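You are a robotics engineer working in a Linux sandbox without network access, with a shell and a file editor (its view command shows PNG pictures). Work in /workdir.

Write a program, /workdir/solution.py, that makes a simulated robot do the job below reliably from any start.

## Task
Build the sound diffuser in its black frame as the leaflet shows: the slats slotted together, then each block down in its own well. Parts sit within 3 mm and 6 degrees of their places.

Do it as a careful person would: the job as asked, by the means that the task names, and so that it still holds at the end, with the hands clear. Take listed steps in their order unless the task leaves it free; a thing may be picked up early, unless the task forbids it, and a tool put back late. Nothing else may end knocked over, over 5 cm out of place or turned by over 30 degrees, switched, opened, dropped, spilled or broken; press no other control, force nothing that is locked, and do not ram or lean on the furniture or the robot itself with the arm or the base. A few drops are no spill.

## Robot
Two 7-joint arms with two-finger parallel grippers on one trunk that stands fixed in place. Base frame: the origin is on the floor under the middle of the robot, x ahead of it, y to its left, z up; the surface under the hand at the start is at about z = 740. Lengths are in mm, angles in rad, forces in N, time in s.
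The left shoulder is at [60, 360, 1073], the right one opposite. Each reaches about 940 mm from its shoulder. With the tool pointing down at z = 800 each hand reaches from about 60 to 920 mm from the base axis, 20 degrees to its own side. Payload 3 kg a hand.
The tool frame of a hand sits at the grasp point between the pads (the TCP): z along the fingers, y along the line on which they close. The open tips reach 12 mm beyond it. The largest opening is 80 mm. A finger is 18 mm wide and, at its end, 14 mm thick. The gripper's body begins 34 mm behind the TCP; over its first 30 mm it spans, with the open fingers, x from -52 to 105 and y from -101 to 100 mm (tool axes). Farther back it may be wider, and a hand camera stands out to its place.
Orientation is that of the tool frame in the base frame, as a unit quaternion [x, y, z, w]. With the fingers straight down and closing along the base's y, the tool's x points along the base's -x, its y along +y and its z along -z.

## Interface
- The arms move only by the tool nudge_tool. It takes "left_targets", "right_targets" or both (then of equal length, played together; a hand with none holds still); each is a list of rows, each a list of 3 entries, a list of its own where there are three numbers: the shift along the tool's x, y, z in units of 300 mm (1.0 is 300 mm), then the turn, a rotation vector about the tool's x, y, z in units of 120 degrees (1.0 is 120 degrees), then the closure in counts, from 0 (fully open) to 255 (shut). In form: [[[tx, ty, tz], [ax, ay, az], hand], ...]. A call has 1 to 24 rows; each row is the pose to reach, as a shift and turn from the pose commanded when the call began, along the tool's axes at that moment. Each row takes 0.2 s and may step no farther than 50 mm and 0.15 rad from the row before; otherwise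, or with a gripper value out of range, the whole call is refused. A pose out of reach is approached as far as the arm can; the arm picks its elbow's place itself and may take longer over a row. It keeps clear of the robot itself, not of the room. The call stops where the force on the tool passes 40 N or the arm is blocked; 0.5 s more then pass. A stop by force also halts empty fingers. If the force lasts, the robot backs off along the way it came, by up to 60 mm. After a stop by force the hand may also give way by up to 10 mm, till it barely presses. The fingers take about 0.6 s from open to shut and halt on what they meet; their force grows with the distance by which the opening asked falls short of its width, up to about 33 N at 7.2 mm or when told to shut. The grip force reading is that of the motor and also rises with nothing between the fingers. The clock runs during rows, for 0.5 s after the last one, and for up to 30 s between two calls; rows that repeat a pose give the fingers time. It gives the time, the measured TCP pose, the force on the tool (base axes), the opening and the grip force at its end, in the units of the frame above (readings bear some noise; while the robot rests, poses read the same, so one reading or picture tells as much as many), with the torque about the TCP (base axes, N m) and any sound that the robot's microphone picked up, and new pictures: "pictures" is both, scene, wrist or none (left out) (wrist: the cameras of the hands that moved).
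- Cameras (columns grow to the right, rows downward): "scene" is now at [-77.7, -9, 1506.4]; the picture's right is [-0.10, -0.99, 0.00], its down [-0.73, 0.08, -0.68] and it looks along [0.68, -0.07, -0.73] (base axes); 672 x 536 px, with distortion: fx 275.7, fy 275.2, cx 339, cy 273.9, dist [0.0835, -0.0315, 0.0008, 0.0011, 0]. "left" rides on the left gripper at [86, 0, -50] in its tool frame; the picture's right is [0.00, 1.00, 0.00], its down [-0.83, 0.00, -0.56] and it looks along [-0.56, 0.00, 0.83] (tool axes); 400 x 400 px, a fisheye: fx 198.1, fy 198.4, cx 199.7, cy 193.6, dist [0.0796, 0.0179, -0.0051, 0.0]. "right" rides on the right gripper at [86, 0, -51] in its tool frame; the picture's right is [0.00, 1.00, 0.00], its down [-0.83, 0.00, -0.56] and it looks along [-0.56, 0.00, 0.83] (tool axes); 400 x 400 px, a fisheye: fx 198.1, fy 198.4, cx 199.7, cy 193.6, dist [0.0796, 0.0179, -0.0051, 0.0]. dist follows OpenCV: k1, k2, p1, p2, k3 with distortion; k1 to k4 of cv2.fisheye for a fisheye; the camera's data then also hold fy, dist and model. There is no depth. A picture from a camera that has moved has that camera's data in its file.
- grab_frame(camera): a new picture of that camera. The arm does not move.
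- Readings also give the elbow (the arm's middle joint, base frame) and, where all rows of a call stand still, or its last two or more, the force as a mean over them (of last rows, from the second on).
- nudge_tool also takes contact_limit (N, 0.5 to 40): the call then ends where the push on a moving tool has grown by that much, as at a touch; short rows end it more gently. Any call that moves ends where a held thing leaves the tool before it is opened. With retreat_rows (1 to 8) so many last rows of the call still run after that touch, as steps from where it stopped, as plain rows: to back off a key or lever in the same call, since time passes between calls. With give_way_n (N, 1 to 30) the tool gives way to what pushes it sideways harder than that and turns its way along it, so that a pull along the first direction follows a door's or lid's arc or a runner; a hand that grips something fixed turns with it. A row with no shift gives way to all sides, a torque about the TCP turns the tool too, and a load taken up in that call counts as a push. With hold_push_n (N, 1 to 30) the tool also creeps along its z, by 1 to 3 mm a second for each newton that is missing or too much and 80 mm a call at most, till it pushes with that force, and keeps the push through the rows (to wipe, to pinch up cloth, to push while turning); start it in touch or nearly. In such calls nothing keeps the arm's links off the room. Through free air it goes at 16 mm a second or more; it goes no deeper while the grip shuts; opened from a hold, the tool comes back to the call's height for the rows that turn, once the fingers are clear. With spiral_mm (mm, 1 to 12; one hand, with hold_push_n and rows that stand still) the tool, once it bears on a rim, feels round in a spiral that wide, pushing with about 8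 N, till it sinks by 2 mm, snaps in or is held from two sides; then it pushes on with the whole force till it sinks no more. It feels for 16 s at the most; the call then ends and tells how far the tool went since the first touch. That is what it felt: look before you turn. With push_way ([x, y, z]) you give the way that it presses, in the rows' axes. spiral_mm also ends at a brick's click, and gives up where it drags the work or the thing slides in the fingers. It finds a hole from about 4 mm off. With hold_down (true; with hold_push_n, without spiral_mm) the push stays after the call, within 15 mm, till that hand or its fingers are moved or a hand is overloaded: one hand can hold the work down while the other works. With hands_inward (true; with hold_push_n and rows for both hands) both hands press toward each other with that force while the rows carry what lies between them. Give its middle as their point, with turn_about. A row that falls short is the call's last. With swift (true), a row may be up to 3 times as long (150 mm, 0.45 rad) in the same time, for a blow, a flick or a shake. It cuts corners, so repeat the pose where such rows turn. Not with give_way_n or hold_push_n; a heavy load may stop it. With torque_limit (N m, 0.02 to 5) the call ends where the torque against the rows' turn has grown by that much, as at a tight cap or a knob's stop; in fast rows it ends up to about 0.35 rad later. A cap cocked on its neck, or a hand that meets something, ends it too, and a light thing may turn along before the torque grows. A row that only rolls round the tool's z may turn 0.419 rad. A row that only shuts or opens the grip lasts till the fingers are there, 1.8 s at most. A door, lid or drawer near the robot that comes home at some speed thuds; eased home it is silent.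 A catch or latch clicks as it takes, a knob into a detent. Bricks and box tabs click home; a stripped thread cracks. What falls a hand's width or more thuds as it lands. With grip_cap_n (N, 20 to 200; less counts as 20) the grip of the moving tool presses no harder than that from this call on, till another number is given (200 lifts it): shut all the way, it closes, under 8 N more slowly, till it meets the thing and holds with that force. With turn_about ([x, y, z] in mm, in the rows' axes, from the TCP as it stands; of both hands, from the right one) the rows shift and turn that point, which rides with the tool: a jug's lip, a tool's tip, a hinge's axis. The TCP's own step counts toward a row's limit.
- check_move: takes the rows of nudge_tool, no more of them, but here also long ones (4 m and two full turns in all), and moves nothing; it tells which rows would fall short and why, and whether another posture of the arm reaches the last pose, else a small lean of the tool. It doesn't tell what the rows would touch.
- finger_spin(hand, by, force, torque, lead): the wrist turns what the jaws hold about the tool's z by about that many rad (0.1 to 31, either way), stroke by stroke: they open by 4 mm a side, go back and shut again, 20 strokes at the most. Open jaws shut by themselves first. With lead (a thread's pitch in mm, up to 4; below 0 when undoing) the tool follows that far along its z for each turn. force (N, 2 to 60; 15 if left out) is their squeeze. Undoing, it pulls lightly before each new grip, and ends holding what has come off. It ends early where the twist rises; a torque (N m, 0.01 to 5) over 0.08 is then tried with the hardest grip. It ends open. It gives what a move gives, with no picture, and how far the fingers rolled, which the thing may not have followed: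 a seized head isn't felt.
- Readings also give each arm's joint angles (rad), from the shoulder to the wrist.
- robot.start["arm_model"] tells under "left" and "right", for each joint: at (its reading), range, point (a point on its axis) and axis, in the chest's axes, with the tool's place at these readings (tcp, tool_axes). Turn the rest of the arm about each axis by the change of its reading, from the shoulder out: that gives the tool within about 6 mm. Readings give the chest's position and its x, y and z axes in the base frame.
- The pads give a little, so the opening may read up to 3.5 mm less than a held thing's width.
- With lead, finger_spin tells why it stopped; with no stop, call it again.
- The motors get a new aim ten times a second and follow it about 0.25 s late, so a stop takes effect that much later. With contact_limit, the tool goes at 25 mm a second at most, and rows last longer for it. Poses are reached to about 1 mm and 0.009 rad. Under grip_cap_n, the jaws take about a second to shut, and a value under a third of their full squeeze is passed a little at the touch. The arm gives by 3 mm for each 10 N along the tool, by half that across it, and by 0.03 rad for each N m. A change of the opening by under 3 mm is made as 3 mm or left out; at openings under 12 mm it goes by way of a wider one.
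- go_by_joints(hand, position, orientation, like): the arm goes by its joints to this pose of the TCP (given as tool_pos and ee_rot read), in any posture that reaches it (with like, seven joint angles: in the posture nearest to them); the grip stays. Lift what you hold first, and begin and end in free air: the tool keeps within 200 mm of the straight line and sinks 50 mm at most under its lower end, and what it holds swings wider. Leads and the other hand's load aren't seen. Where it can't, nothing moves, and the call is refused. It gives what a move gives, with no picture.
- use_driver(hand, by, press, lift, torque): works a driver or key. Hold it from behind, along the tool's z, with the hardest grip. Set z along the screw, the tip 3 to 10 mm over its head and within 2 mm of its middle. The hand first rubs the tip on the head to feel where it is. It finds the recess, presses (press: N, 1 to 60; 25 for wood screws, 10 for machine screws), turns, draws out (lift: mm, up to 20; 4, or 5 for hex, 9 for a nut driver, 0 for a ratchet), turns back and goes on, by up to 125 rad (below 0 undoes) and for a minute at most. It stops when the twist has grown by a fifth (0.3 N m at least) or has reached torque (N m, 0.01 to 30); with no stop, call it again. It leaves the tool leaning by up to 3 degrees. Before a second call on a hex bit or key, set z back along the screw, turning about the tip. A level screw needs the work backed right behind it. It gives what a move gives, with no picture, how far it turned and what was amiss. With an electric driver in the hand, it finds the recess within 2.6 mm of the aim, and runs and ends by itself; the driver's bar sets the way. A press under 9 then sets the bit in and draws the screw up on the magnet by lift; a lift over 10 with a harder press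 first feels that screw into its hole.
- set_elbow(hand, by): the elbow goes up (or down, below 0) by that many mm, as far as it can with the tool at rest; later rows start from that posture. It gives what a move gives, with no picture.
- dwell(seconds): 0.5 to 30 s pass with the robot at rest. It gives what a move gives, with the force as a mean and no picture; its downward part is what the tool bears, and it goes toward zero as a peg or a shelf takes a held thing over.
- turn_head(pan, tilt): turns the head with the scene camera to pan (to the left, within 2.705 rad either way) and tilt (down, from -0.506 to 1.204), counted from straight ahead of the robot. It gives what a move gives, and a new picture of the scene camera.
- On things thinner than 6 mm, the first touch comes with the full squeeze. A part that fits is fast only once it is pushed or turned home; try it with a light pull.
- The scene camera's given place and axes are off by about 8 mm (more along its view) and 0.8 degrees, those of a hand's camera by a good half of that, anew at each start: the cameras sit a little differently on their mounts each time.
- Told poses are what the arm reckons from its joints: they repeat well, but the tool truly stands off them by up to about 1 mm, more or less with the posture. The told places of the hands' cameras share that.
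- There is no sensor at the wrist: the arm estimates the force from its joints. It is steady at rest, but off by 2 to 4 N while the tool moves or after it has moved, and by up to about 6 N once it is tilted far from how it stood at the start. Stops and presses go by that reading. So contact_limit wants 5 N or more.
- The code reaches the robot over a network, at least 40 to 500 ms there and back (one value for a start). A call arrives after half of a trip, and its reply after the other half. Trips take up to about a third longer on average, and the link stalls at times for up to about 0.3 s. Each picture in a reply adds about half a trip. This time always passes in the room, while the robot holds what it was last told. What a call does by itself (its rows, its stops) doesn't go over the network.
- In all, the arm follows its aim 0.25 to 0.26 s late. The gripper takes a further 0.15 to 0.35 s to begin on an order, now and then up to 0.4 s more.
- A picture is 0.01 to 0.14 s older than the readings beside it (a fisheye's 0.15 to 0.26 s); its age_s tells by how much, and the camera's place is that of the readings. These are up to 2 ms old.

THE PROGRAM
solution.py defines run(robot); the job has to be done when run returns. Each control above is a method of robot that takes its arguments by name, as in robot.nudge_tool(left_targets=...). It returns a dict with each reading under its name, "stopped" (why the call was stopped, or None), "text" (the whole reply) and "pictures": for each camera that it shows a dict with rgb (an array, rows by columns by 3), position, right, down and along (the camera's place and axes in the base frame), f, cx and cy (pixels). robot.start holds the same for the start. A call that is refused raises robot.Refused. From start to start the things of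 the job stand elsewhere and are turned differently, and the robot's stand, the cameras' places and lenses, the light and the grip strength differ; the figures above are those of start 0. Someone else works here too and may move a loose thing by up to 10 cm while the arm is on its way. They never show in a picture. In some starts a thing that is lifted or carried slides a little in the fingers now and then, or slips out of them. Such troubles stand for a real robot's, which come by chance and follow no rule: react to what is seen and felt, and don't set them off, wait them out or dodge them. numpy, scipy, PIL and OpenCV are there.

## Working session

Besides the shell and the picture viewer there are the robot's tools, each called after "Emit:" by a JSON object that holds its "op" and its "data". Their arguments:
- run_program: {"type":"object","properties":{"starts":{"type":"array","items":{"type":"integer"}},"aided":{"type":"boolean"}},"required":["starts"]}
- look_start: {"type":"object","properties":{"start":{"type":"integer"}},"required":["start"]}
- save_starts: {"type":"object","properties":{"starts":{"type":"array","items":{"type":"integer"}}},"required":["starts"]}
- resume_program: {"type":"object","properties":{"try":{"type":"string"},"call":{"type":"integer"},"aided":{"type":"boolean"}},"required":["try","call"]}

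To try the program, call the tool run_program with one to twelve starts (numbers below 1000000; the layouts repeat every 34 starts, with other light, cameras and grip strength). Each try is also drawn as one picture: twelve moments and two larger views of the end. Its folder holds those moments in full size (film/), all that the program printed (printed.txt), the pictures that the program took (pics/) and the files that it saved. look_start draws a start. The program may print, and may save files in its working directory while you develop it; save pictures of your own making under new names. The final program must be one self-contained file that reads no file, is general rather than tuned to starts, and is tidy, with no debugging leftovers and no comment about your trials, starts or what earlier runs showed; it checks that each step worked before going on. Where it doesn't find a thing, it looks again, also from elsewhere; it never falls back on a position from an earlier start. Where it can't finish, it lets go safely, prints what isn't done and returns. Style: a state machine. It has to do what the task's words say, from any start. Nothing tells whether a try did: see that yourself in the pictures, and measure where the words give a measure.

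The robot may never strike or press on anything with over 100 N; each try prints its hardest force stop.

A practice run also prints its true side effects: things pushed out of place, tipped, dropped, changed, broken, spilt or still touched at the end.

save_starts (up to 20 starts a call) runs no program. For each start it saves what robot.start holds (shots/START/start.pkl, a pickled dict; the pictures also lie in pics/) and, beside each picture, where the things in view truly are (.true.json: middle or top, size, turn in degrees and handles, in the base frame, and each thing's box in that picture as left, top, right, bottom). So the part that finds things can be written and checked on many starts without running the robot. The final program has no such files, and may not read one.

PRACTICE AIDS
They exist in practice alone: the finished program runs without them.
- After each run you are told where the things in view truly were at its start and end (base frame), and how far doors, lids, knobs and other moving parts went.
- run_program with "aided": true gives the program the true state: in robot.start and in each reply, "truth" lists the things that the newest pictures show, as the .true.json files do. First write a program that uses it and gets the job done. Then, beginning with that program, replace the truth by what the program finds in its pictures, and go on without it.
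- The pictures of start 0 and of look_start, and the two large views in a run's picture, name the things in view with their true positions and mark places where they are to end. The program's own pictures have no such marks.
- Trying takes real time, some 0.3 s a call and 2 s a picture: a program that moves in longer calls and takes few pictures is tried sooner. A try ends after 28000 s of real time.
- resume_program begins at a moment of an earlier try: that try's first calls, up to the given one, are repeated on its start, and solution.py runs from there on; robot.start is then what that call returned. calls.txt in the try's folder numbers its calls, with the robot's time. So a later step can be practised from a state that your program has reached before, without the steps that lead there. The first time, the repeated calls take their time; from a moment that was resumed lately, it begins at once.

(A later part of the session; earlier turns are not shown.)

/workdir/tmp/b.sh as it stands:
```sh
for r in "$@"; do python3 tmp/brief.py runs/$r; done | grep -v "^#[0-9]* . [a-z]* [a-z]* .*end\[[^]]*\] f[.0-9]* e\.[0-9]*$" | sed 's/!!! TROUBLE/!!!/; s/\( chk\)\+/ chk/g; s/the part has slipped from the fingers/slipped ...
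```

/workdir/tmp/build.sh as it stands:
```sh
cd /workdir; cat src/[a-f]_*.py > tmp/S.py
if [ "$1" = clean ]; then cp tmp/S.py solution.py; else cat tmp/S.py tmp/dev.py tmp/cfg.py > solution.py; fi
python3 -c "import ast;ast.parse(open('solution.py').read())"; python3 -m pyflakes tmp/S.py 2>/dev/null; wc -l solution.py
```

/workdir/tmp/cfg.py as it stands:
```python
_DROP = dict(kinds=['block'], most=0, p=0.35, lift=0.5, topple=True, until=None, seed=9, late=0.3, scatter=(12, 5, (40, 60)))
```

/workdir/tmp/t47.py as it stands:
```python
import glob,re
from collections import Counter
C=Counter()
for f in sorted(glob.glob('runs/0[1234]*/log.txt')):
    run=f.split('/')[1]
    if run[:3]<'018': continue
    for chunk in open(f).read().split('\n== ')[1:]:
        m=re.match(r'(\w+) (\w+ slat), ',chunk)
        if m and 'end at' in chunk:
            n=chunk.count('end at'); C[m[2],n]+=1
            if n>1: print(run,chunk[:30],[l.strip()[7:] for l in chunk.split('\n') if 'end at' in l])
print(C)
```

Emit:
{"op": "run_program", "data": {"starts": [144,125,116,146,147,148,149,150,151,152,153,154], "aided": false}}

```text
start 144: the program ran to its end; ended at 946 s after 376 calls; force stops 0; side effects: none; picture: runs/033_start144/film.png
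truly, at the start (base frame, mm): long slat middle [784.0, 255.0, 758.0], turned -90.0 degrees; long slat middle [820.0, 255.0, 758.0], turned -90.0 degrees; short slat middle [640.0, 255.0, 758.0], turned -90.0 degrees; short slat middle [676.0, 255.0, 758.0], turned -90.0 degrees; short slat middle [712.0, 255.0, 758.0], turned -90.0 degrees; short slat middle [748.0, 255.0, 758.0], turned -90.0 degrees; white wooden block middle [655.0, -375.0, 766.0], turned -90.0 degrees; white wooden block middle [514.0, -180.0, 762.0], turned -166.0 degrees; white wooden block middle [509.0, -245.0, 762.0], turned -114.0 degrees; white wooden block middle [725.0, -375.0, 766.0], turned -90.0 degrees; orange wooden block middle [725.0, -305.0, 776.0], turned -90.0 degrees; orange wooden block middle [725.0, -235.0, 776.0], turned -90.0 degrees; orange wooden block middle [795.0, -375.0, 776.0], turned -90.0 degrees; orange wooden block middle [795.0, -305.0, 776.0], turned -90.0 degrees; green wooden block middle [795.0, -235.0, 786.0], turned -90.0 degrees; green wooden block middle [865.0, -375.0, 786.0], turned -90.0 degrees
truly, at the end (base frame, mm): long slat middle [731.0, -39.0, 772.0], turned -90.0 degrees; short slat middle [709.0, 28.0, 772.0], turned 0.0 degrees; short slat middle [709.0, -17.0, 772.0], turned -180.0 degrees; short slat middle [709.0, -62.0, 772.0], turned -180.0 degrees; short slat middle [709.0, -107.0, 772.0], turned -180.0 degrees; white wooden block middle [754.0, 5.0, 780.0], turned -90.0 degrees; white wooden block middle [709.0, -129.0, 780.0], turned -180.0 degrees; white wooden block middle [664.0, 51.0, 780.0], turned -90.0 degrees; white wooden block middle [664.0, -40.0, 780.0], turned -90.0 degrees; orange wooden block middle [754.0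, -84.0, 790.0], turned -90.0 degrees; orange wooden block middle [709.0, 51.0, 790.0], turned -90.0 degrees; orange wooden block middle [664.0, 6.0, 790.0], turned -90.0 degrees; orange wooden block middle [664.0, -130.0, 790.0], turned -90.0 degrees; green wooden block middle [755.0, 51.0, 800.0], turned -90.0 degrees; green wooden block middle [753.0, -130.0, 800.0], turned -90.0 degrees; green wooden block middle [709.0, -84.0, 800.0], turned -90.0 degrees
The diffuser is built.

start 125: the program ran to its end; ended at 852 s after 370 calls; force stops 0; side effects: none; picture: runs/033_start125/film.png
truly, at the start (base frame, mm): long slat middle [784.0, 305.0, 758.0], turned -90.0 degrees; long slat middle [820.0, 305.0, 758.0], turned -90.0 degrees; short slat middle [640.0, 305.0, 758.0], turned -90.0 degrees; short slat middle [676.0, 305.0, 758.0], turned -90.0 degrees; short slat middle [712.0, 305.0, 758.0], turned -90.0 degrees; short slat middle [748.0, 305.0, 758.0], turned -90.0 degrees; white wooden block middle [655.0, -325.0, 766.0], turned -90.0 degrees; white wooden block middle [577.0, -153.0, 762.0], turned 120.0 degrees; white wooden block middle [545.0, -233.0, 762.0], turned -86.0 degrees; white wooden block middle [725.0, -325.0, 766.0], turned -90.0 degrees; orange wooden block middle [725.0, -255.0, 776.0], turned -90.0 degrees; orange wooden block middle [725.0, -185.0, 776.0], turned -90.0 degrees; orange wooden block middle [795.0, -325.0, 776.0], turned -90.0 degrees; orange wooden block middle [795.0, -255.0, 776.0], turned -90.0 degrees; green wooden block middle [795.0, -185.0, 786.0], turned -90.0 degrees; green wooden block middle [865.0, -325.0, 786.0], turned -90.0 degrees
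truly, at the end (base frame, mm): long slat middle [732.0, 10.0, 772.0], turned -90.0 degrees; long slat middle [687.0, 10.0, 772.0], turned -90.0 degrees; short slat middle [710.0, 78.0, 772.0], turned -180.0 degrees; short slat middle [710.0, 33.0, 772.0], turned 0.0 degrees; short slat middle [710.0, -12.0, 772.0], turned 0.0 degrees; white wooden block middle [665.0, 100.0, 780.0], turned -90.0 degrees; white wooden block middle [754.0, 54.0, 780.0], turned 90.0 degrees; white wooden block middle [709.0, -79.0, 780.0], turned -90.0 degrees; white wooden block middle [664.0, 10.0, 780.0], turned -90.0 degrees; orange wooden block middle [754.0, -35.0, 790.0], turned -90.0 degrees; orange wooden block middle [709.0, 101.0, 790.0], turned -90.0 degrees; orange wooden block middle [665.0, 55.0, 790.0], turned -90.0 degrees; orange wooden block middle [664.0, -80.0, 790.0], turned -90.0 degrees; green wooden block middle [756.0, 101.0, 800.0], turned -90.0 degrees; green wooden block middle [754.0, -79.0, 800.0], turned -90.0 degrees; green wooden block middle [709.0, -35.0, 800.0], turned -90.0 degrees
The diffuser is built.

start 116: the program ran to its end; ended at 1179 s after 428 calls; force stops 0; side effects: none; picture: runs/033_start116/film.png
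truly, at the start (base frame, mm): long slat middle [734.0, 205.0, 758.0], turned -90.0 degrees; long slat middle [770.0, 205.0, 758.0], turned -90.0 degrees; short slat middle [590.0, 205.0, 758.0], turned -90.0 degrees; short slat middle [626.0, 205.0, 758.0], turned -90.0 degrees; short slat middle [662.0, 205.0, 758.0], turned -90.0 degrees; short slat middle [698.0, 205.0, 758.0], turned -90.0 degrees; white wooden block middle [614.0, -427.0, 766.0], turned -90.0 degrees; white wooden block middle [616.0, -303.0, 766.0], turned -142.0 degrees; white wooden block middle [505.0, -347.0, 762.0], turned 120.0 degrees; white wooden block middle [684.0, -428.0, 766.0], turned -90.0 degrees; orange wooden block middle [684.0, -358.0, 776.0], turned -90.0 degrees; orange wooden block middle [685.0, -288.0, 776.0], turned -90.0 degrees; orange wooden block middle [754.0, -429.0, 776.0], turned -90.0 degrees; orange wooden block middle [754.0, -359.0, 776.0], turned -90.0 degrees; green wooden block middle [755.0, -289.0, 786.0], turned -90.0 degrees; green wooden block middle [824.0, -429.0, 786.0], turned -90.0 degrees
truly, at the end (base frame, mm): long slat middle [682.0, -90.0, 772.0], turned -90.0 degrees; long slat middle [638.0, -90.0, 772.0], turned -90.0 degrees; short slat middle [660.0, -22.0, 772.0], turned -180.0 degrees; short slat middle [660.0, -67.0, 772.0], turned -180.0 degrees; short slat middle [660.0, -113.0, 772.0], turned 0.0 degrees; short slat middle [660.0, -158.0, 772.0], turned -180.0 degrees; white wooden block middle [704.0, -44.0, 780.0], turned -90.0 degrees; white wooden block middle [615.0, 0.0, 780.0], turned -180.0 degrees; white wooden block middle [660.0, -180.0, 780.0], turned 90.0 degrees; white wooden block middle [615.0, -91.0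, 780.0], turned -90.0 degrees; orange wooden block middle [705.0, -136.0, 790.0], turned -90.0 degrees; orange wooden block middle [660.0, 1.0, 790.0], turned -90.0 degrees; orange wooden block middle [615.0, -45.0, 790.0], turned -90.0 degrees; orange wooden block middle [615.0, -180.0, 790.0], turned -90.0 degrees; green wooden block middle [706.0, 1.0, 800.0], turned -90.0 degrees; green wooden block middle [660.0, -135.0, 800.0], turned -90.0 degrees
Trouble: the part has slipped from the fingers.
Trouble: the part has slipped from the fingers.
The diffuser is built.

start 146: the program ran to its end; ended at 941 s after 392 calls; force stops 0; side effects: none; picture: runs/033_start146/film.png
truly, at the start (base frame, mm): long slat middle [784.0, 205.0, 758.0], turned -90.0 degrees; long slat middle [820.0, 205.0, 758.0], turned -90.0 degrees; short slat middle [640.0, 205.0, 758.0], turned -90.0 degrees; short slat middle [676.0, 205.0, 758.0], turned -90.0 degrees; short slat middle [712.0, 205.0, 758.0], turned -90.0 degrees; short slat middle [748.0, 205.0, 758.0], turned -90.0 degrees; white wooden block middle [655.0, -425.0, 766.0], turned -90.0 degrees; white wooden block middle [559.0, -281.0, 762.0], turned 113.0 degrees; white wooden block middle [484.0, -292.0, 762.0], turned -59.0 degrees; white wooden block middle [725.0, -425.0, 766.0], turned -90.0 degrees; orange wooden block middle [725.0, -355.0, 776.0], turned -90.0 degrees; orange wooden block middle [725.0, -285.0, 776.0], turned -90.0 degrees; orange wooden block middle [795.0, -425.0, 776.0], turned -90.0 degrees; orange wooden block middle [795.0, -355.0, 776.0], turned -90.0 degrees; green wooden block middle [795.0, -285.0, 786.0], turned -90.0 degrees; green wooden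 block middle [865.0, -425.0, 786.0], turned -90.0 degrees
truly, at the end (base frame, mm): long slat middle [733.0, -91.0, 772.0], turned -90.0 degrees; short slat middle [711.0, -23.0, 772.0], turned -180.0 degrees; short slat middle [711.0, -68.0, 772.0], turned 0.0 degrees; short slat middle [711.0, -113.0, 772.0], turned -180.0 degrees; short slat middle [711.0, -158.0, 772.0], turned -180.0 degrees; white wooden block middle [756.0, -46.0, 780.0], turned -90.0 degrees; white wooden block middle [711.0, -181.0, 780.0], turned 90.0 degrees; white wooden block middle [666.0, -1.0, 780.0], turned -90.0 degrees; white wooden block middle [666.0, -91.0, 780.0], turned -90.0 degrees; orange wooden block middle [755.0, -135.0, 790.0], turned -90.0 degrees; orange wooden block middle [710.0, 0.0, 790.0], turned -90.0 degrees; orange wooden block middle [666.0, -45.0, 790.0], turned -90.0 degrees; orange wooden block middle [666.0, -181.0, 790.0], turned -90.0 degrees; green wooden block middle [755.0, 0.0, 800.0], turned -90.0 degrees; green wooden block middle [755.0, -181.0, 800.0], turned -90.0 degrees; green wooden block middle [711.0, -135.0, 800.0], turned -90.0 degrees
The diffuser is built.

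start 147: the program ran to its end; ended at 831 s after 371 calls; force stops 0; side effects: none; picture: runs/033_start147/film.png
truly, at the start (base frame, mm): long slat middle [684.0, 305.0, 758.0], turned -90.0 degrees; long slat middle [720.0, 305.0, 758.0], turned -90.0 degrees; short slat middle [540.0, 305.0, 758.0], turned -90.0 degrees; short slat middle [576.0, 305.0, 758.0], turned -90.0 degrees; short slat middle [612.0, 305.0, 758.0], turned -90.0 degrees; short slat middle [648.0, 305.0, 758.0], turned -90.0 degrees; white wooden block middle [555.0, -325.0, 766.0], turned -90.0 degrees; white wooden block middle [400.0, -119.0, 762.0], turned -106.0 degrees; white wooden block middle [469.0, -204.0, 762.0], turned 94.0 degrees; white wooden block middle [625.0, -325.0, 766.0], turned -90.0 degrees; orange wooden block middle [625.0, -255.0, 776.0], turned -90.0 degrees; orange wooden block middle [625.0, -185.0, 776.0], turned -90.0 degrees; orange wooden block middle [695.0, -325.0, 776.0], turned -90.0 degrees; orange wooden block middle [695.0, -255.0, 776.0], turned -90.0 degrees; green wooden block middle [695.0, -185.0, 786.0], turned -90.0 degrees; green wooden block middle [765.0, -325.0, 786.0], turned -90.0 degrees
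truly, at the end (base frame, mm): long slat middle [633.0, 11.0, 772.0], turned -90.0 degrees; long slat middle [587.0, 11.0, 772.0], turned -90.0 degrees; short slat middle [610.0, 78.0, 772.0], turned 0.0 degrees; short slat middle [610.0, 33.0, 772.0], turned 0.0 degrees; short slat middle [610.0, -12.0, 772.0], turned 0.0 degrees; short slat middle [610.0, -57.0, 772.0], turned 0.0 degrees; white wooden block middle [655.0, 56.0, 780.0], turned -90.0 degrees; white wooden block middle [565.0, 101.0, 780.0], turned -90.0 degrees; white wooden block middle [610.0, -80.0, 780.0], turned 90.0 degrees; white wooden block middle [565.0, 11.0, 780.0], turned -90.0 degrees; orange wooden block middle [655.0, -34.0, 790.0], turned -90.0 degrees; orange wooden block middle [609.0, 101.0, 790.0], turned -90.0 degrees; orange wooden block middle [565.0, 55.0, 790.0], turned -90.0 degrees; orange wooden block middle [565.0, -80.0, 790.0], turned -90.0 degrees; green wooden block middle [656.0, 101.0, 800.0], turned -90.0 degrees; green wooden block middle [656.0, -80.0, 800.0], turned -90.0 degrees
The diffuser is built.

start 148: the program ran to its end; ended at 845 s after 372 calls; force stops 0; side effects: none; picture: runs/033_start148/film.png
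truly, at the start (base frame, mm): long slat middle [684.0, 155.0, 758.0], turned -90.0 degrees; long slat middle [720.0, 155.0, 758.0], turned -90.0 degrees; short slat middle [540.0, 155.0, 758.0], turned -90.0 degrees; short slat middle [576.0, 155.0, 758.0], turned -90.0 degrees; short slat middle [612.0, 155.0, 758.0], turned -90.0 degrees; short slat middle [648.0, 155.0, 758.0], turned -90.0 degrees; white wooden block middle [556.0, -470.0, 766.0], turned -88.0 degrees; white wooden block middle [477.0, -298.0, 762.0], turned -136.0 degrees; white wooden block middle [403.0, -400.0, 762.0], turned -42.0 degrees; white wooden block middle [626.0, -467.0, 766.0], turned -88.0 degrees; orange wooden block middle [624.0, -397.0, 776.0], turned -88.0 degrees; orange wooden block middle [622.0, -327.0, 776.0], turned -88.0 degrees; orange wooden block middle [696.0, -465.0, 776.0], turned -88.0 degrees; orange wooden block middle [694.0, -395.0, 776.0], turned -88.0 degrees; green wooden block middle [692.0, -325.0, 786.0], turned -88.0 degrees; green wooden block middle [766.0, -463.0, 786.0], turned -88.0 degrees
truly, at the end (base frame, mm): long slat middle [633.0, -141.0, 772.0], turned -90.0 degrees; short slat middle [610.0, -73.0, 772.0], turned 180.0 degrees; short slat middle [610.0, -118.0, 772.0], turned 180.0 degrees; short slat middle [610.0, -163.0, 772.0], turned 0.0 degrees; short slat middle [610.0, -208.0, 772.0], turned -180.0 degrees; white wooden block middle [654.0, -95.0, 780.0], turned -90.0 degrees; white wooden block middle [565.0, -50.0, 780.0], turned -180.0 degrees; white wooden block middle [610.0, -231.0, 780.0], turned 0.0 degrees; white wooden block middle [565.0, -141.0, 780.0], turned -90.0 degrees; orange wooden block middle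 [655.0, -185.0, 790.0], turned -90.0 degrees; orange wooden block middle [610.0, -50.0, 790.0], turned -90.0 degrees; orange wooden block middle [565.0, -95.0, 790.0], turned -90.0 degrees; orange wooden block middle [565.0, -231.0, 790.0], turned -90.0 degrees; green wooden block middle [655.0, -50.0, 800.0], turned -90.0 degrees; green wooden block middle [656.0, -231.0, 800.0], turned -90.0 degrees; green wooden block middle [611.0, -185.0, 800.0], turned -90.0 degrees
The diffuser is built.

start 149: the program ran to its end; ended at 919 s after 393 calls; force stops 0; side effects: none; picture: runs/033_start149/film.png
truly, at the start (base frame, mm): long slat middle [684.0, 305.0, 758.0], turned -90.0 degrees; long slat middle [720.0, 305.0, 758.0], turned -90.0 degrees; short slat middle [540.0, 305.0, 758.0], turned -90.0 degrees; short slat middle [576.0, 305.0, 758.0], turned -90.0 degrees; short slat middle [612.0, 305.0, 758.0], turned -90.0 degrees; short slat middle [648.0, 305.0, 758.0], turned -90.0 degrees; white wooden block middle [559.0, -352.0, 766.0], turned -85.0 degrees; white wooden block middle [422.0, -167.0, 762.0], turned 69.0 degrees; white wooden block middle [561.0, -215.0, 766.0], turned 108.0 degrees; white wooden block middle [629.0, -347.0, 766.0], turned -85.0 degrees; orange wooden block middle [623.0, -277.0, 776.0], turned -85.0 degrees; orange wooden block middle [617.0, -207.0, 776.0], turned -85.0 degrees; orange wooden block middle [699.0, -341.0, 776.0], turned -85.0 degrees; orange wooden block middle [693.0, -271.0, 776.0], turned -85.0 degrees; green wooden block middle [687.0, -201.0, 786.0], turned -85.0 degrees; green wooden block middle [768.0, -335.0, 786.0], turned -85.0 degrees
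truly, at the end (base frame, mm): long slat middle [632.0, 10.0, 772.0], turned -90.0 degrees; long slat middle [588.0, 10.0, 772.0], turned -90.0 degrees; short slat middle [610.0, 78.0, 772.0], turned 0.0 degrees; short slat middle [610.0, 32.0, 772.0], turned 0.0 degrees; short slat middle [610.0, -13.0, 772.0], turned 0.0 degrees; short slat middle [610.0, -58.0, 772.0], turned -180.0 degrees; white wooden block middle [655.0, 55.0, 780.0], turned -89.0 degrees; white wooden block middle [566.0, 101.0, 780.0], turned 90.0 degrees; white wooden block middle [610.0, -80.0, 780.0], turned 90.0 degrees; white wooden block middle [565.0, 10.0, 780.0], turned -90.0 degrees; orange wooden block middle [655.0, -36.0, 790.0], turned -90.0 degrees; orange wooden block middle [610.0, 100.0, 790.0], turned -90.0 degrees; orange wooden block middle [566.0, 55.0, 790.0], turned -90.0 degrees; orange wooden block middle [565.0, -80.0, 790.0], turned -90.0 degrees; green wooden block middle [656.0, 100.0, 800.0], turned -90.0 degrees; green wooden block middle [656.0, -80.0, 800.0], turned -90.0 degrees
Trouble: the part has slipped from the fingers.
The diffuser is built.

start 150: the program ran to its end; ended at 902 s after 384 calls; force stops 0; side effects: none; picture: runs/033_start150/film.png
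truly, at the start (base frame, mm): long slat middle [734.0, 205.0, 758.0], turned -90.0 degrees; long slat middle [770.0, 205.0, 758.0], turned -90.0 degrees; short slat middle [590.0, 205.0, 758.0], turned -90.0 degrees; short slat middle [626.0, 205.0, 758.0], turned -90.0 degrees; short slat middle [662.0, 205.0, 758.0], turned -90.0 degrees; short slat middle [698.0, 205.0, 758.0], turned -90.0 degrees; white wooden block middle [614.0, -427.0, 766.0], turned -90.0 degrees; white wooden block middle [616.0, -303.0, 766.0], turned -142.0 degrees; white wooden block middle [505.0, -347.0, 762.0], turned 120.0 degrees; white wooden block middle [684.0, -428.0, 766.0], turned -90.0 degrees; orange wooden block middle [684.0, -358.0, 776.0], turned -90.0 degrees; orange wooden block middle [685.0, -288.0, 776.0], turned -90.0 degrees; orange wooden block middle [754.0, -429.0, 776.0], turned -90.0 degrees; orange wooden block middle [754.0, -359.0, 776.0], turned -90.0 degrees; green wooden block middle [755.0, -289.0, 786.0], turned -90.0 degrees; green wooden block middle [824.0, -429.0, 786.0], turned -90.0 degrees
truly, at the end (base frame, mm): long slat middle [682.0, -90.0, 772.0], turned -90.0 degrees; short slat middle [660.0, -23.0, 772.0], turned 0.0 degrees; short slat middle [660.0, -68.0, 772.0], turned -180.0 degrees; short slat middle [660.0, -113.0, 772.0], turned -180.0 degrees; short slat middle [660.0, -158.0, 772.0], turned 0.0 degrees; white wooden block middle [705.0, -45.0, 780.0], turned -90.0 degrees; white wooden block middle [615.0, 0.0, 780.0], turned -180.0 degrees; white wooden block middle [660.0, -180.0, 780.0], turned 90.0 degrees; white wooden block middle [615.0, -91.0, 780.0], turned -90.0 degrees; orange wooden block middle [705.0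, -135.0, 790.0], turned -90.0 degrees; orange wooden block middle [660.0, -1.0, 790.0], turned -90.0 degrees; orange wooden block middle [615.0, -45.0, 790.0], turned -90.0 degrees; orange wooden block middle [615.0, -180.0, 790.0], turned -90.0 degrees; green wooden block middle [706.0, 1.0, 800.0], turned -90.0 degrees; green wooden block middle [660.0, -135.0, 800.0], turned -90.0 degrees; green wooden block middle [706.0, -181.0, 800.0], turned -90.0 degrees
The diffuser is built.

start 151: the program ran to its end; ended at 1062 s after 423 calls; force stops 0; side effects: none; picture: runs/033_start151/film.png
truly, at the start (base frame, mm): long slat middle [734.0, 305.0, 758.0], turned -90.0 degrees; long slat middle [770.0, 305.0, 758.0], turned -90.0 degrees; short slat middle [590.0, 305.0, 758.0], turned -90.0 degrees; short slat middle [626.0, 305.0, 758.0], turned -90.0 degrees; short slat middle [662.0, 305.0, 758.0], turned -90.0 degrees; short slat middle [698.0, 305.0, 758.0], turned -90.0 degrees; white wooden block middle [613.0, -351.0, 766.0], turned -91.0 degrees; white wooden block middle [446.0, -168.0, 762.0], turned -137.0 degrees; white wooden block middle [520.0, -128.0, 762.0], turned -133.0 degrees; white wooden block middle [683.0, -352.0, 766.0], turned -91.0 degrees; orange wooden block middle [683.0, -282.0, 776.0], turned -91.0 degrees; orange wooden block middle [684.0, -212.0, 776.0], turned -91.0 degrees; orange wooden block middle [753.0, -353.0, 776.0], turned -91.0 degrees; orange wooden block middle [753.0, -283.0, 776.0], turned -91.0 degrees; green wooden block middle [754.0, -213.0, 786.0], turned -91.0 degrees; green wooden block middle [823.0, -354.0, 786.0], turned -91.0 degrees
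truly, at the end (base frame, mm): long slat middle [682.0, 10.0, 772.0], turned -90.0 degrees; long slat middle [638.0, 10.0, 772.0], turned -90.0 degrees; short slat middle [660.0, 77.0, 772.0], turned 0.0 degrees; short slat middle [660.0, 33.0, 772.0], turned -180.0 degrees; short slat middle [660.0, -13.0, 772.0], turned -180.0 degrees; short slat middle [660.0, -58.0, 772.0], turned -180.0 degrees; white wooden block middle [705.0, 55.0, 780.0], turned -90.0 degrees; white wooden block middle [660.0, -80.0, 780.0], turned -180.0 degrees; white wooden block middle [615.0, 99.0, 780.0], turned -90.0 degrees; white wooden block middle [614.0, 9.0, 780.0], turned -90.0 degrees; orange wooden block middle [706.0, -36.0, 790.0], turned -90.0 degrees; orange wooden block middle [659.0, 101.0, 790.0], turned -90.0 degrees; orange wooden block middle [615.0, 55.0, 790.0], turned -90.0 degrees; orange wooden block middle [616.0, -80.0, 790.0], turned -90.0 degrees; green wooden block middle [704.0, 100.0, 800.0], turned -90.0 degrees; green wooden block middle [706.0, -80.0, 800.0], turned -90.0 degrees
Trouble: the part has slipped from the fingers.
The diffuser is built.

start 152: the program ran to its end; ended at 923 s after 403 calls; force stops 0; side effects: none; picture: runs/033_start152/film.png
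truly, at the start (base frame, mm): long slat middle [684.0, 205.0, 758.0], turned -90.0 degrees; long slat middle [720.0, 205.0, 758.0], turned -90.0 degrees; short slat middle [540.0, 205.0, 758.0], turned -90.0 degrees; short slat middle [576.0, 205.0, 758.0], turned -90.0 degrees; short slat middle [612.0, 205.0, 758.0], turned -90.0 degrees; short slat middle [648.0, 205.0, 758.0], turned -90.0 degrees; white wooden block middle [561.0, -417.0, 766.0], turned -91.0 degrees; white wooden block middle [553.0, -317.0, 766.0], turned 37.0 degrees; white wooden block middle [475.0, -250.0, 762.0], turned -42.0 degrees; white wooden block middle [631.0, -418.0, 766.0], turned -91.0 degrees; orange wooden block middle [632.0, -348.0, 776.0], turned -91.0 degrees; orange wooden block middle [633.0, -278.0, 776.0], turned -91.0 degrees; orange wooden block middle [701.0, -419.0, 776.0], turned -91.0 degrees; orange wooden block middle [702.0, -349.0, 776.0], turned -91.0 degrees; green wooden block middle [703.0, -279.0, 786.0], turned -91.0 degrees; green wooden block middle [771.0, -420.0, 786.0], turned -91.0 degrees
truly, at the end (base frame, mm): long slat middle [632.0, -90.0, 772.0], turned -90.0 degrees; long slat middle [588.0, -90.0, 772.0], turned -90.0 degrees; short slat middle [610.0, -22.0, 772.0], turned 0.0 degrees; short slat middle [610.0, -68.0, 772.0], turned 0.0 degrees; short slat middle [610.0, -113.0, 772.0], turned 0.0 degrees; short slat middle [610.0, -158.0, 772.0], turned -180.0 degrees; white wooden block middle [654.0, -45.0, 780.0], turned -90.0 degrees; white wooden block middle [610.0, -180.0, 780.0], turned 0.0 degrees; white wooden block middle [565.0, 0.0, 780.0], turned 0.0 degrees; white wooden block middle [565.0, -91.0, 780.0],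 turned -90.0 degrees; orange wooden block middle [655.0, -135.0, 790.0], turned -90.0 degrees; orange wooden block middle [610.0, 0.0, 790.0], turned -90.0 degrees; orange wooden block middle [565.0, -45.0, 790.0], turned -90.0 degrees; orange wooden block middle [565.0, -180.0, 790.0], turned -90.0 degrees; green wooden block middle [656.0, 1.0, 800.0], turned -90.0 degrees; green wooden block middle [656.0, -180.0, 800.0], turned -90.0 degrees
Trouble: the fingers have missed the white block.
The diffuser is built.

start 153: the program ran to its end; ended at 872 s after 378 calls; force stops 0; side effects: none; picture: runs/033_start153/film.png
truly, at the start (base frame, mm): long slat middle [734.0, 205.0, 758.0], turned -90.0 degrees; long slat middle [770.0, 205.0, 758.0], turned -90.0 degrees; short slat middle [590.0, 205.0, 758.0], turned -90.0 degrees; short slat middle [626.0, 205.0, 758.0], turned -90.0 degrees; short slat middle [662.0, 205.0, 758.0], turned -90.0 degrees; short slat middle [698.0, 205.0, 758.0], turned -90.0 degrees; white wooden block middle [605.0, -425.0, 766.0], turned -90.0 degrees; white wooden block middle [479.0, -261.0, 762.0], turned 46.0 degrees; white wooden block middle [508.0, -361.0, 762.0], turned 98.0 degrees; white wooden block middle [675.0, -425.0, 766.0], turned -90.0 degrees; orange wooden block middle [675.0, -355.0, 776.0], turned -90.0 degrees; orange wooden block middle [675.0, -285.0, 776.0], turned -90.0 degrees; orange wooden block middle [745.0, -425.0, 776.0], turned -90.0 degrees; orange wooden block middle [745.0, -355.0, 776.0], turned -90.0 degrees; green wooden block middle [745.0, -285.0, 786.0], turned -90.0 degrees; green wooden block middle [815.0, -425.0, 786.0], turned -90.0 degrees
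truly, at the end (base frame, mm): long slat middle [682.0, -90.0, 772.0], turned -90.0 degrees; short slat middle [660.0, -23.0, 772.0], turned 180.0 degrees; short slat middle [660.0, -68.0, 772.0], turned 180.0 degrees; short slat middle [660.0, -113.0, 772.0], turned 0.0 degrees; short slat middle [660.0, -158.0, 772.0], turned 0.0 degrees; white wooden block middle [659.0, -180.0, 780.0], turned -90.0 degrees; white wooden block middle [615.0, 0.0, 780.0], turned 89.0 degrees; white wooden block middle [704.0, -46.0, 780.0], turned 90.0 degrees; white wooden block middle [615.0, -90.0, 780.0], turned -90.0 degrees; orange wooden block middle [704.0, -136.0, 790.0], turned -91.0 degrees; orange wooden block middle [660.0, 1.0, 790.0], turned -90.0 degrees; orange wooden block middle [615.0, -45.0, 790.0], turned -90.0 degrees; orange wooden block middle [615.0, -181.0, 790.0], turned -90.0 degrees; green wooden block middle [706.0, 0.0, 800.0], turned -90.0 degrees; green wooden block middle [705.0, -181.0, 800.0], turned -90.0 degrees; green wooden block middle [659.0, -136.0, 800.0], turned -90.0 degrees
The diffuser is built.

start 154: the program ran to its end; ended at 1216 s after 470 calls; force stops 0; side effects: none; picture: runs/033_start154/film.png
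truly, at the start (base frame, mm): long slat middle [684.0, 205.0, 758.0], turned -90.0 degrees; long slat middle [720.0, 205.0, 758.0], turned -90.0 degrees; short slat middle [540.0, 205.0, 758.0], turned -90.0 degrees; short slat middle [576.0, 205.0, 758.0], turned -90.0 degrees; short slat middle [612.0, 205.0, 758.0], turned -90.0 degrees; short slat middle [648.0, 205.0, 758.0], turned -90.0 degrees; white wooden block middle [555.0, -425.0, 766.0], turned -90.0 degrees; white wooden block middle [417.0, -335.0, 762.0], turned 128.0 degrees; white wooden block middle [561.0, -272.0, 766.0], turned -163.0 degrees; white wooden block middle [625.0, -425.0, 766.0], turned -90.0 degrees; orange wooden block middle [625.0, -355.0, 776.0], turned -90.0 degrees; orange wooden block middle [625.0, -285.0, 776.0], turned -90.0 degrees; orange wooden block middle [695.0, -425.0, 776.0], turned -90.0 degrees; orange wooden block middle [695.0, -355.0, 776.0], turned -90.0 degrees; green wooden block middle [695.0, -285.0, 786.0], turned -90.0 degrees; green wooden block middle [765.0, -425.0, 786.0], turned -90.0 degrees
truly, at the end (base frame, mm): long slat middle [632.0, -90.0, 772.0], turned -90.0 degrees; long slat middle [588.0, -90.0, 772.0], turned -90.0 degrees; short slat middle [610.0, -22.0, 772.0], turned 0.0 degrees; short slat middle [610.0, -67.0, 772.0], turned -180.0 degrees; short slat middle [610.0, -113.0, 772.0], turned -180.0 degrees; short slat middle [611.0, -158.0, 772.0], turned -180.0 degrees; white wooden block middle [654.0, -45.0, 780.0], turned -90.0 degrees; white wooden block middle [564.0, 0.0, 780.0], turned 90.0 degrees; white wooden block middle [611.0, -180.0, 780.0], turned -180.0 degrees; white wooden block middle [565.0, -90.0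, 780.0], turned -90.0 degrees; orange wooden block middle [656.0, -135.0, 790.0], turned -90.0 degrees; orange wooden block middle [610.0, 1.0, 790.0], turned -90.0 degrees; orange wooden block middle [565.0, -45.0, 790.0], turned -90.0 degrees; orange wooden block middle [566.0, -181.0, 790.0], turned -90.0 degrees; green wooden block middle [654.0, 1.0, 800.0], turned -90.0 degrees; green wooden block middle [656.0, -180.0, 800.0], turned -90.0 degrees
Trouble: the part has slipped from the fingers.
Trouble: the part has slipped from the fingers.
Trouble: the part has slipped from the fingers.
The diffuser is built.
```

```bash
cd /workdir; sh tmp/build.sh clean; python3 tmp/ins.py 033 | cut -c1-220; sed -i "s/if run\[:3\]<'018'/if run[:3]<__import__('sys').argv[1]/" tmp/t47.py; python3 tmp/t47.py 033 | cut -c1-250; sh tmp/b.sh $(cd runs; ls -d 033_*) | head -70
```

```text
1841 solution.py
white 50 lag pct [-0.8  0.3  0.8 20.7]
   grip mark [0.69 0.72 0.8 ] sd [0.9  0.43 1.17 0.04 0.53 0.  ] mean [-0.97  0.09 -0.15 -0.    0.14  0.  ]
    ('033_start144', '#151', False, 2.1, 0.4, -1.0, [0.79, -2.0, 1.0, 0.2, -0.1, 0.0, 0.0], '   touch 12 free short of end [ 0.6 -0.   3.8] F [3.0, -1.0, 4.8] T [-0.1, 0.05, 0.02]')
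    ('033_start152', '#202', True, 21.4, 1.6, 26.4, [0.76, -1.0, 0.1, -1.2, 0.1, 0.2, -0.0], '')
    ('033_start153', '#149', True, 19.9, 0.4, 24.9, [0.79, -2.6, 0.6, 2.6, 0.0, 0.6, 0.0], '')
orange 48 lag pct [-1.   0.   0.5  0.8]
   grip mark [0.78 0.84 0.88] sd [0.7  0.36 0.84 0.08 0.57 0.01] mean [-0.67 -0.02 -0.34 -0.    0.18  0.  ]
green 39 lag pct [-0.7  0.1  0.6  9.1]
   grip mark [0.8  0.85 0.87] sd [0.72 0.4  0.74 0.14 0.52 0.02] mean [-0.05  0.17 -0.71 -0.07  0.09  0.01]
    ('033_start116', '#310', True, 8.0, 1.4, 13.0, [0.87, 0.6, 0.6, -0.8, -0.3, -0.2, 0.0], '')
    ('033_start116', '#318', True, 7.8, 1.6, 12.8, [0.87, 0.6, 0.6, -0.8, -0.3, -0.2, 0.0], '')
    ('033_start116', '#326', True, 9.7, 3.4, 14.7, [0.87, 0.6, 0.6, -0.8, -0.3, -0.2, 0.0], '')
brown 36 lag pct [-0.8  0.2  0.6  1.3]
   grip mark [0.8  0.84 0.89] sd [0.76 0.69 0.58 0.18 0.42 0.05] mean [-0.22  0.26 -0.9   0.03 -0.02 -0.  ]
033_start146 left long slat, row 2 from [81 ['[-0.7 -1.2  8.7][ 0.2 -0.1  0.3] tries 0', '[-1.  -1.4  8.3][-0.3  0.3  0.3] tries 1', '[ 0.9 -0.8  1.1][ 0.2 -0.1  0. ] tries 2']
033_start150 left long slat, row 2 from [77 ['[-1.3 -1.3 10.5][0.  0.5 0.6] tries 0', '[ 0.2 -0.4  1.2][ 0.1 -0.2  0.1] tries 1']
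033_start151 left long slat, row 1 from [73 ['[ 0.  -0.8  7.6][-0.1  0.5  0.1] tries 0', '[-1.  -0.8  6.5][-0.   0.8  0.2] tries 1', '[ 1.  -0.6 -1.5][ 0.  -0.7 -0.1] tries 2']
Counter({('short slat', 1): 48, ('long slat', 1): 20, ('long slat', 3): 2, ('long slat', 2): 1})
runs/033_start116
 f.85 f.33 SURVEY f.75 miss{}
#49 L long slat r 2 l-0 y180: e.82 g.85 f.87 
 #56 !!! slipped SURVEY f.88 miss{long slat: 1} J0.91-
#147 R white r 1 c 2 l-0 y90: e.87 
 #154 !!! slipped SURVEY f.72 miss{white: 1} J0.92+white block [ 620. -426.3 764.4][-0.2 -1. 0.4] 0.94
#405 L brn r 3 c 4 l15 y180: e.64 g.89 f.73 g.78 f.57 end[ 0.4 -0.5 -1.9] f.59 e.83 INSPECT f.7 e.83 e.9 e.74 e.85 e.78 e.84 e.86 e.66 e.85 e.85 e.88 e.81 e.79 e.69
runs/033_start125
 f.86 SURVEY f.81 miss{}
#350 L brn r 3 c 4 l-25 y0: e.93 g.88 f.84 g.84 f.7 end[0.8 0.1 0.6] f.74 e.84 INSPECT f.78 e.74 e.89 e.79 e.83 e.65 e.91 e.81 e.7 e.88 e.91 e.93 e.9 e.9 e.76
runs/033_start144
 f.85 SURVEY f.71 miss{}
#354 L brn r 3 c 4 l-30 y0: e.93 g.89 f.74 g.89 f.65 end[ 0.5 -0.8 0.5] f.73 e.78 INSPECT f.74 e.63 e.88 e.87 e.89 e.74 e.87 e.75 e.7 e.88 e.83 e.81 e.84 e.86 e.62
runs/033_start146
 f.84 f.26 SURVEY f.79 miss{}
#370 L brn r 3 c 4 l-35 y0: e.93 g.81 f.72 g.75 f.7 end[ 0.3 -0.8 0.7] f.72 e.77 INSPECT f.77 e.77 e.91 e.72 e.81 e.69 e.85 e.9 e.85 e.82 e.9 e.68 e.82 e.84 e.68
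runs/033_start147
 f.92 f.39 SURVEY f.82 miss{}
#350 L brn r 3 c 4 l-0 y0: e.93 g.90 f.82 g.80 f.69 end[ 0.7 -0.4 0.6] f.74 e.84 INSPECT f.75 e.74 e.86 e.77 e.84 e.67 e.89 e.83 e.62 e.89 e.86 e.93 e.87 e.79 e.73
runs/033_start148
 f.84 f.3 SURVEY f.83 miss{}
#350 L brn r 3 c 4 l-5 y0: e.93 g.88 f.82 g.80 f.71 end[ 0.3 -0.2 0.1] f.75 e.84 INSPECT f.81 e.69 e.91 e.72 e.85 e.75 e.89 e.85 e.77 e.9 e.93 e.86 e.81 e.89 e.75
runs/033_start149
 f.92 f.31 SURVEY f.76 miss{}
 #24 !!! slipped SURVEY f.69 miss{brown: 1} J0.88+brown block [787. 296.3 795.3][-0.1 -0.7 1.2] 0.88
#371 L brn r 3 c 4 l-0 y180: e.71 g.89 f.66 g.65 f.52 end[-0.6 0.1 -0.4] f.58 e.87 INSPECT f.7 e.61 e.87 e.79 e.79 e.71 e.88 e.82 e.63 e.87 e.86 e.84 e.81 e.78 e.73
runs/033_start150
 f.83 f.32 SURVEY f.65 miss{}
#362 L brn r 3 c 4 l-15 y0: e.93 g.84 f.74 g.85 f.72 end[ 1.1 -0.6 0.2] f.67 e.74 INSPECT f.7 e.74 e.91 e.73 e.77 e.74 e.77 e.81 e.77 e.85 e.9 e.84 e.72 e.8 e.7
runs/033_start151
 f.87 f.32 SURVEY f.77 miss{}
#209 R white r 3 c 3 l-0 y90: e.88 
 #214 !!! slipped SURVEY f.74 miss{white: 1} J0.92+white block [ 671.5 -353.9 763.8][0. 0. 9.7] 0.94
#294 R aside green l-0 y0: e.82 g.89 e.92
#403 L brn r 3 c 4 l-10 y0: e.93 g.86 f.8 g.89 f.71 end[ 1.2 -0.5 0.5] f.71 e.77 INSPECT f.71 e.64 e.87 e.77 e.83 e.73 e.85 e.86 e.6 e.89 e.88 e.89 e.78 e.81 e.77
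runs/033_start152
 f.87 f.28 f.31 SURVEY f.72 miss{}
#172 R white r 3 c 1 l-0 y90: e.83 
 #174 !!! the fingers have missed the white block SURVEY f.7 miss{white: 1} J0.85+white block [ 444.2 -179.4 760. ][-0. 0.2 47. ] 0.86
#380 L brn r 3 c 4 l5 y180: e.82 g.85 f.66 g.53 f.49 end[ 0.2 -0.2 -0.4] f.54 e.71 INSPECT f.77 e.87 e.91 e.73 e.83 e.64 e.89 e.88 e.74 e.87 e.89 e.79 e.82 e.85 e.74
runs/033_start153
 f.9 f.32 SURVEY f.8 miss{}
#356 L brn r 3 c 4 l-15 y0: e.93 g.91 f.82 g.90 f.74 end[ 0.3 -0.5 1.2] f.8 e.79 INSPECT f.74 e.85 e.89 e.74 e.78 e.68 e.79 e.86 e.76 e.84 e.89 e.73 e.82 e.81 e.58
runs/033_start154
 f.93 f.44 f.31 SURVEY f.76 miss{}
#157 R white r 2 c 5 l-0 y0: e.89 
 #162 !!! slipped SURVEY f.81 miss{white: 1} J0.86+white block [ 563.9 -272.2 764. ][-0. -0. 17.6] 0.86
#356 L brn r 2 c 2 l-0 y180: e.78 
 #362 !!! slipped SURVEY f.79 miss{brown: 1} J0.94+brown block [764.8 363.3 766.4][ 38.2 -79.3 95.3] 0.95
 #415 !!! slipped SURVEY f.77 miss{brown: 1} J0.94+brown block [492.3 106. 765.1][122.2 78.6 4.9] 0.95
#447 L brn r 3 c 4 l-0 y180: e.91 g.90 f.75 g.84 f.64 end[-0.9 -0.6 -0.5] f.63 e.86 INSPECT f.74 e.76 e.91 e.72 e.7 e.76 e.73 e.74 e.71 e.83 e.86 e.87 e.73 e.8 e.69
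```

```bash
cd /workdir && wc -l solution.py && cp solution.py tmp/check_before.py && sh tmp/build.sh clean && cmp solution.py tmp/check_before.py && echo same && python -m pyflakes solution.py 2>/dev/null | head; ls runs | tail -5
```

```text
1841 solution.py
1841 solution.py
same
033_start150
033_start151
033_start152
033_start153
033_start154
```

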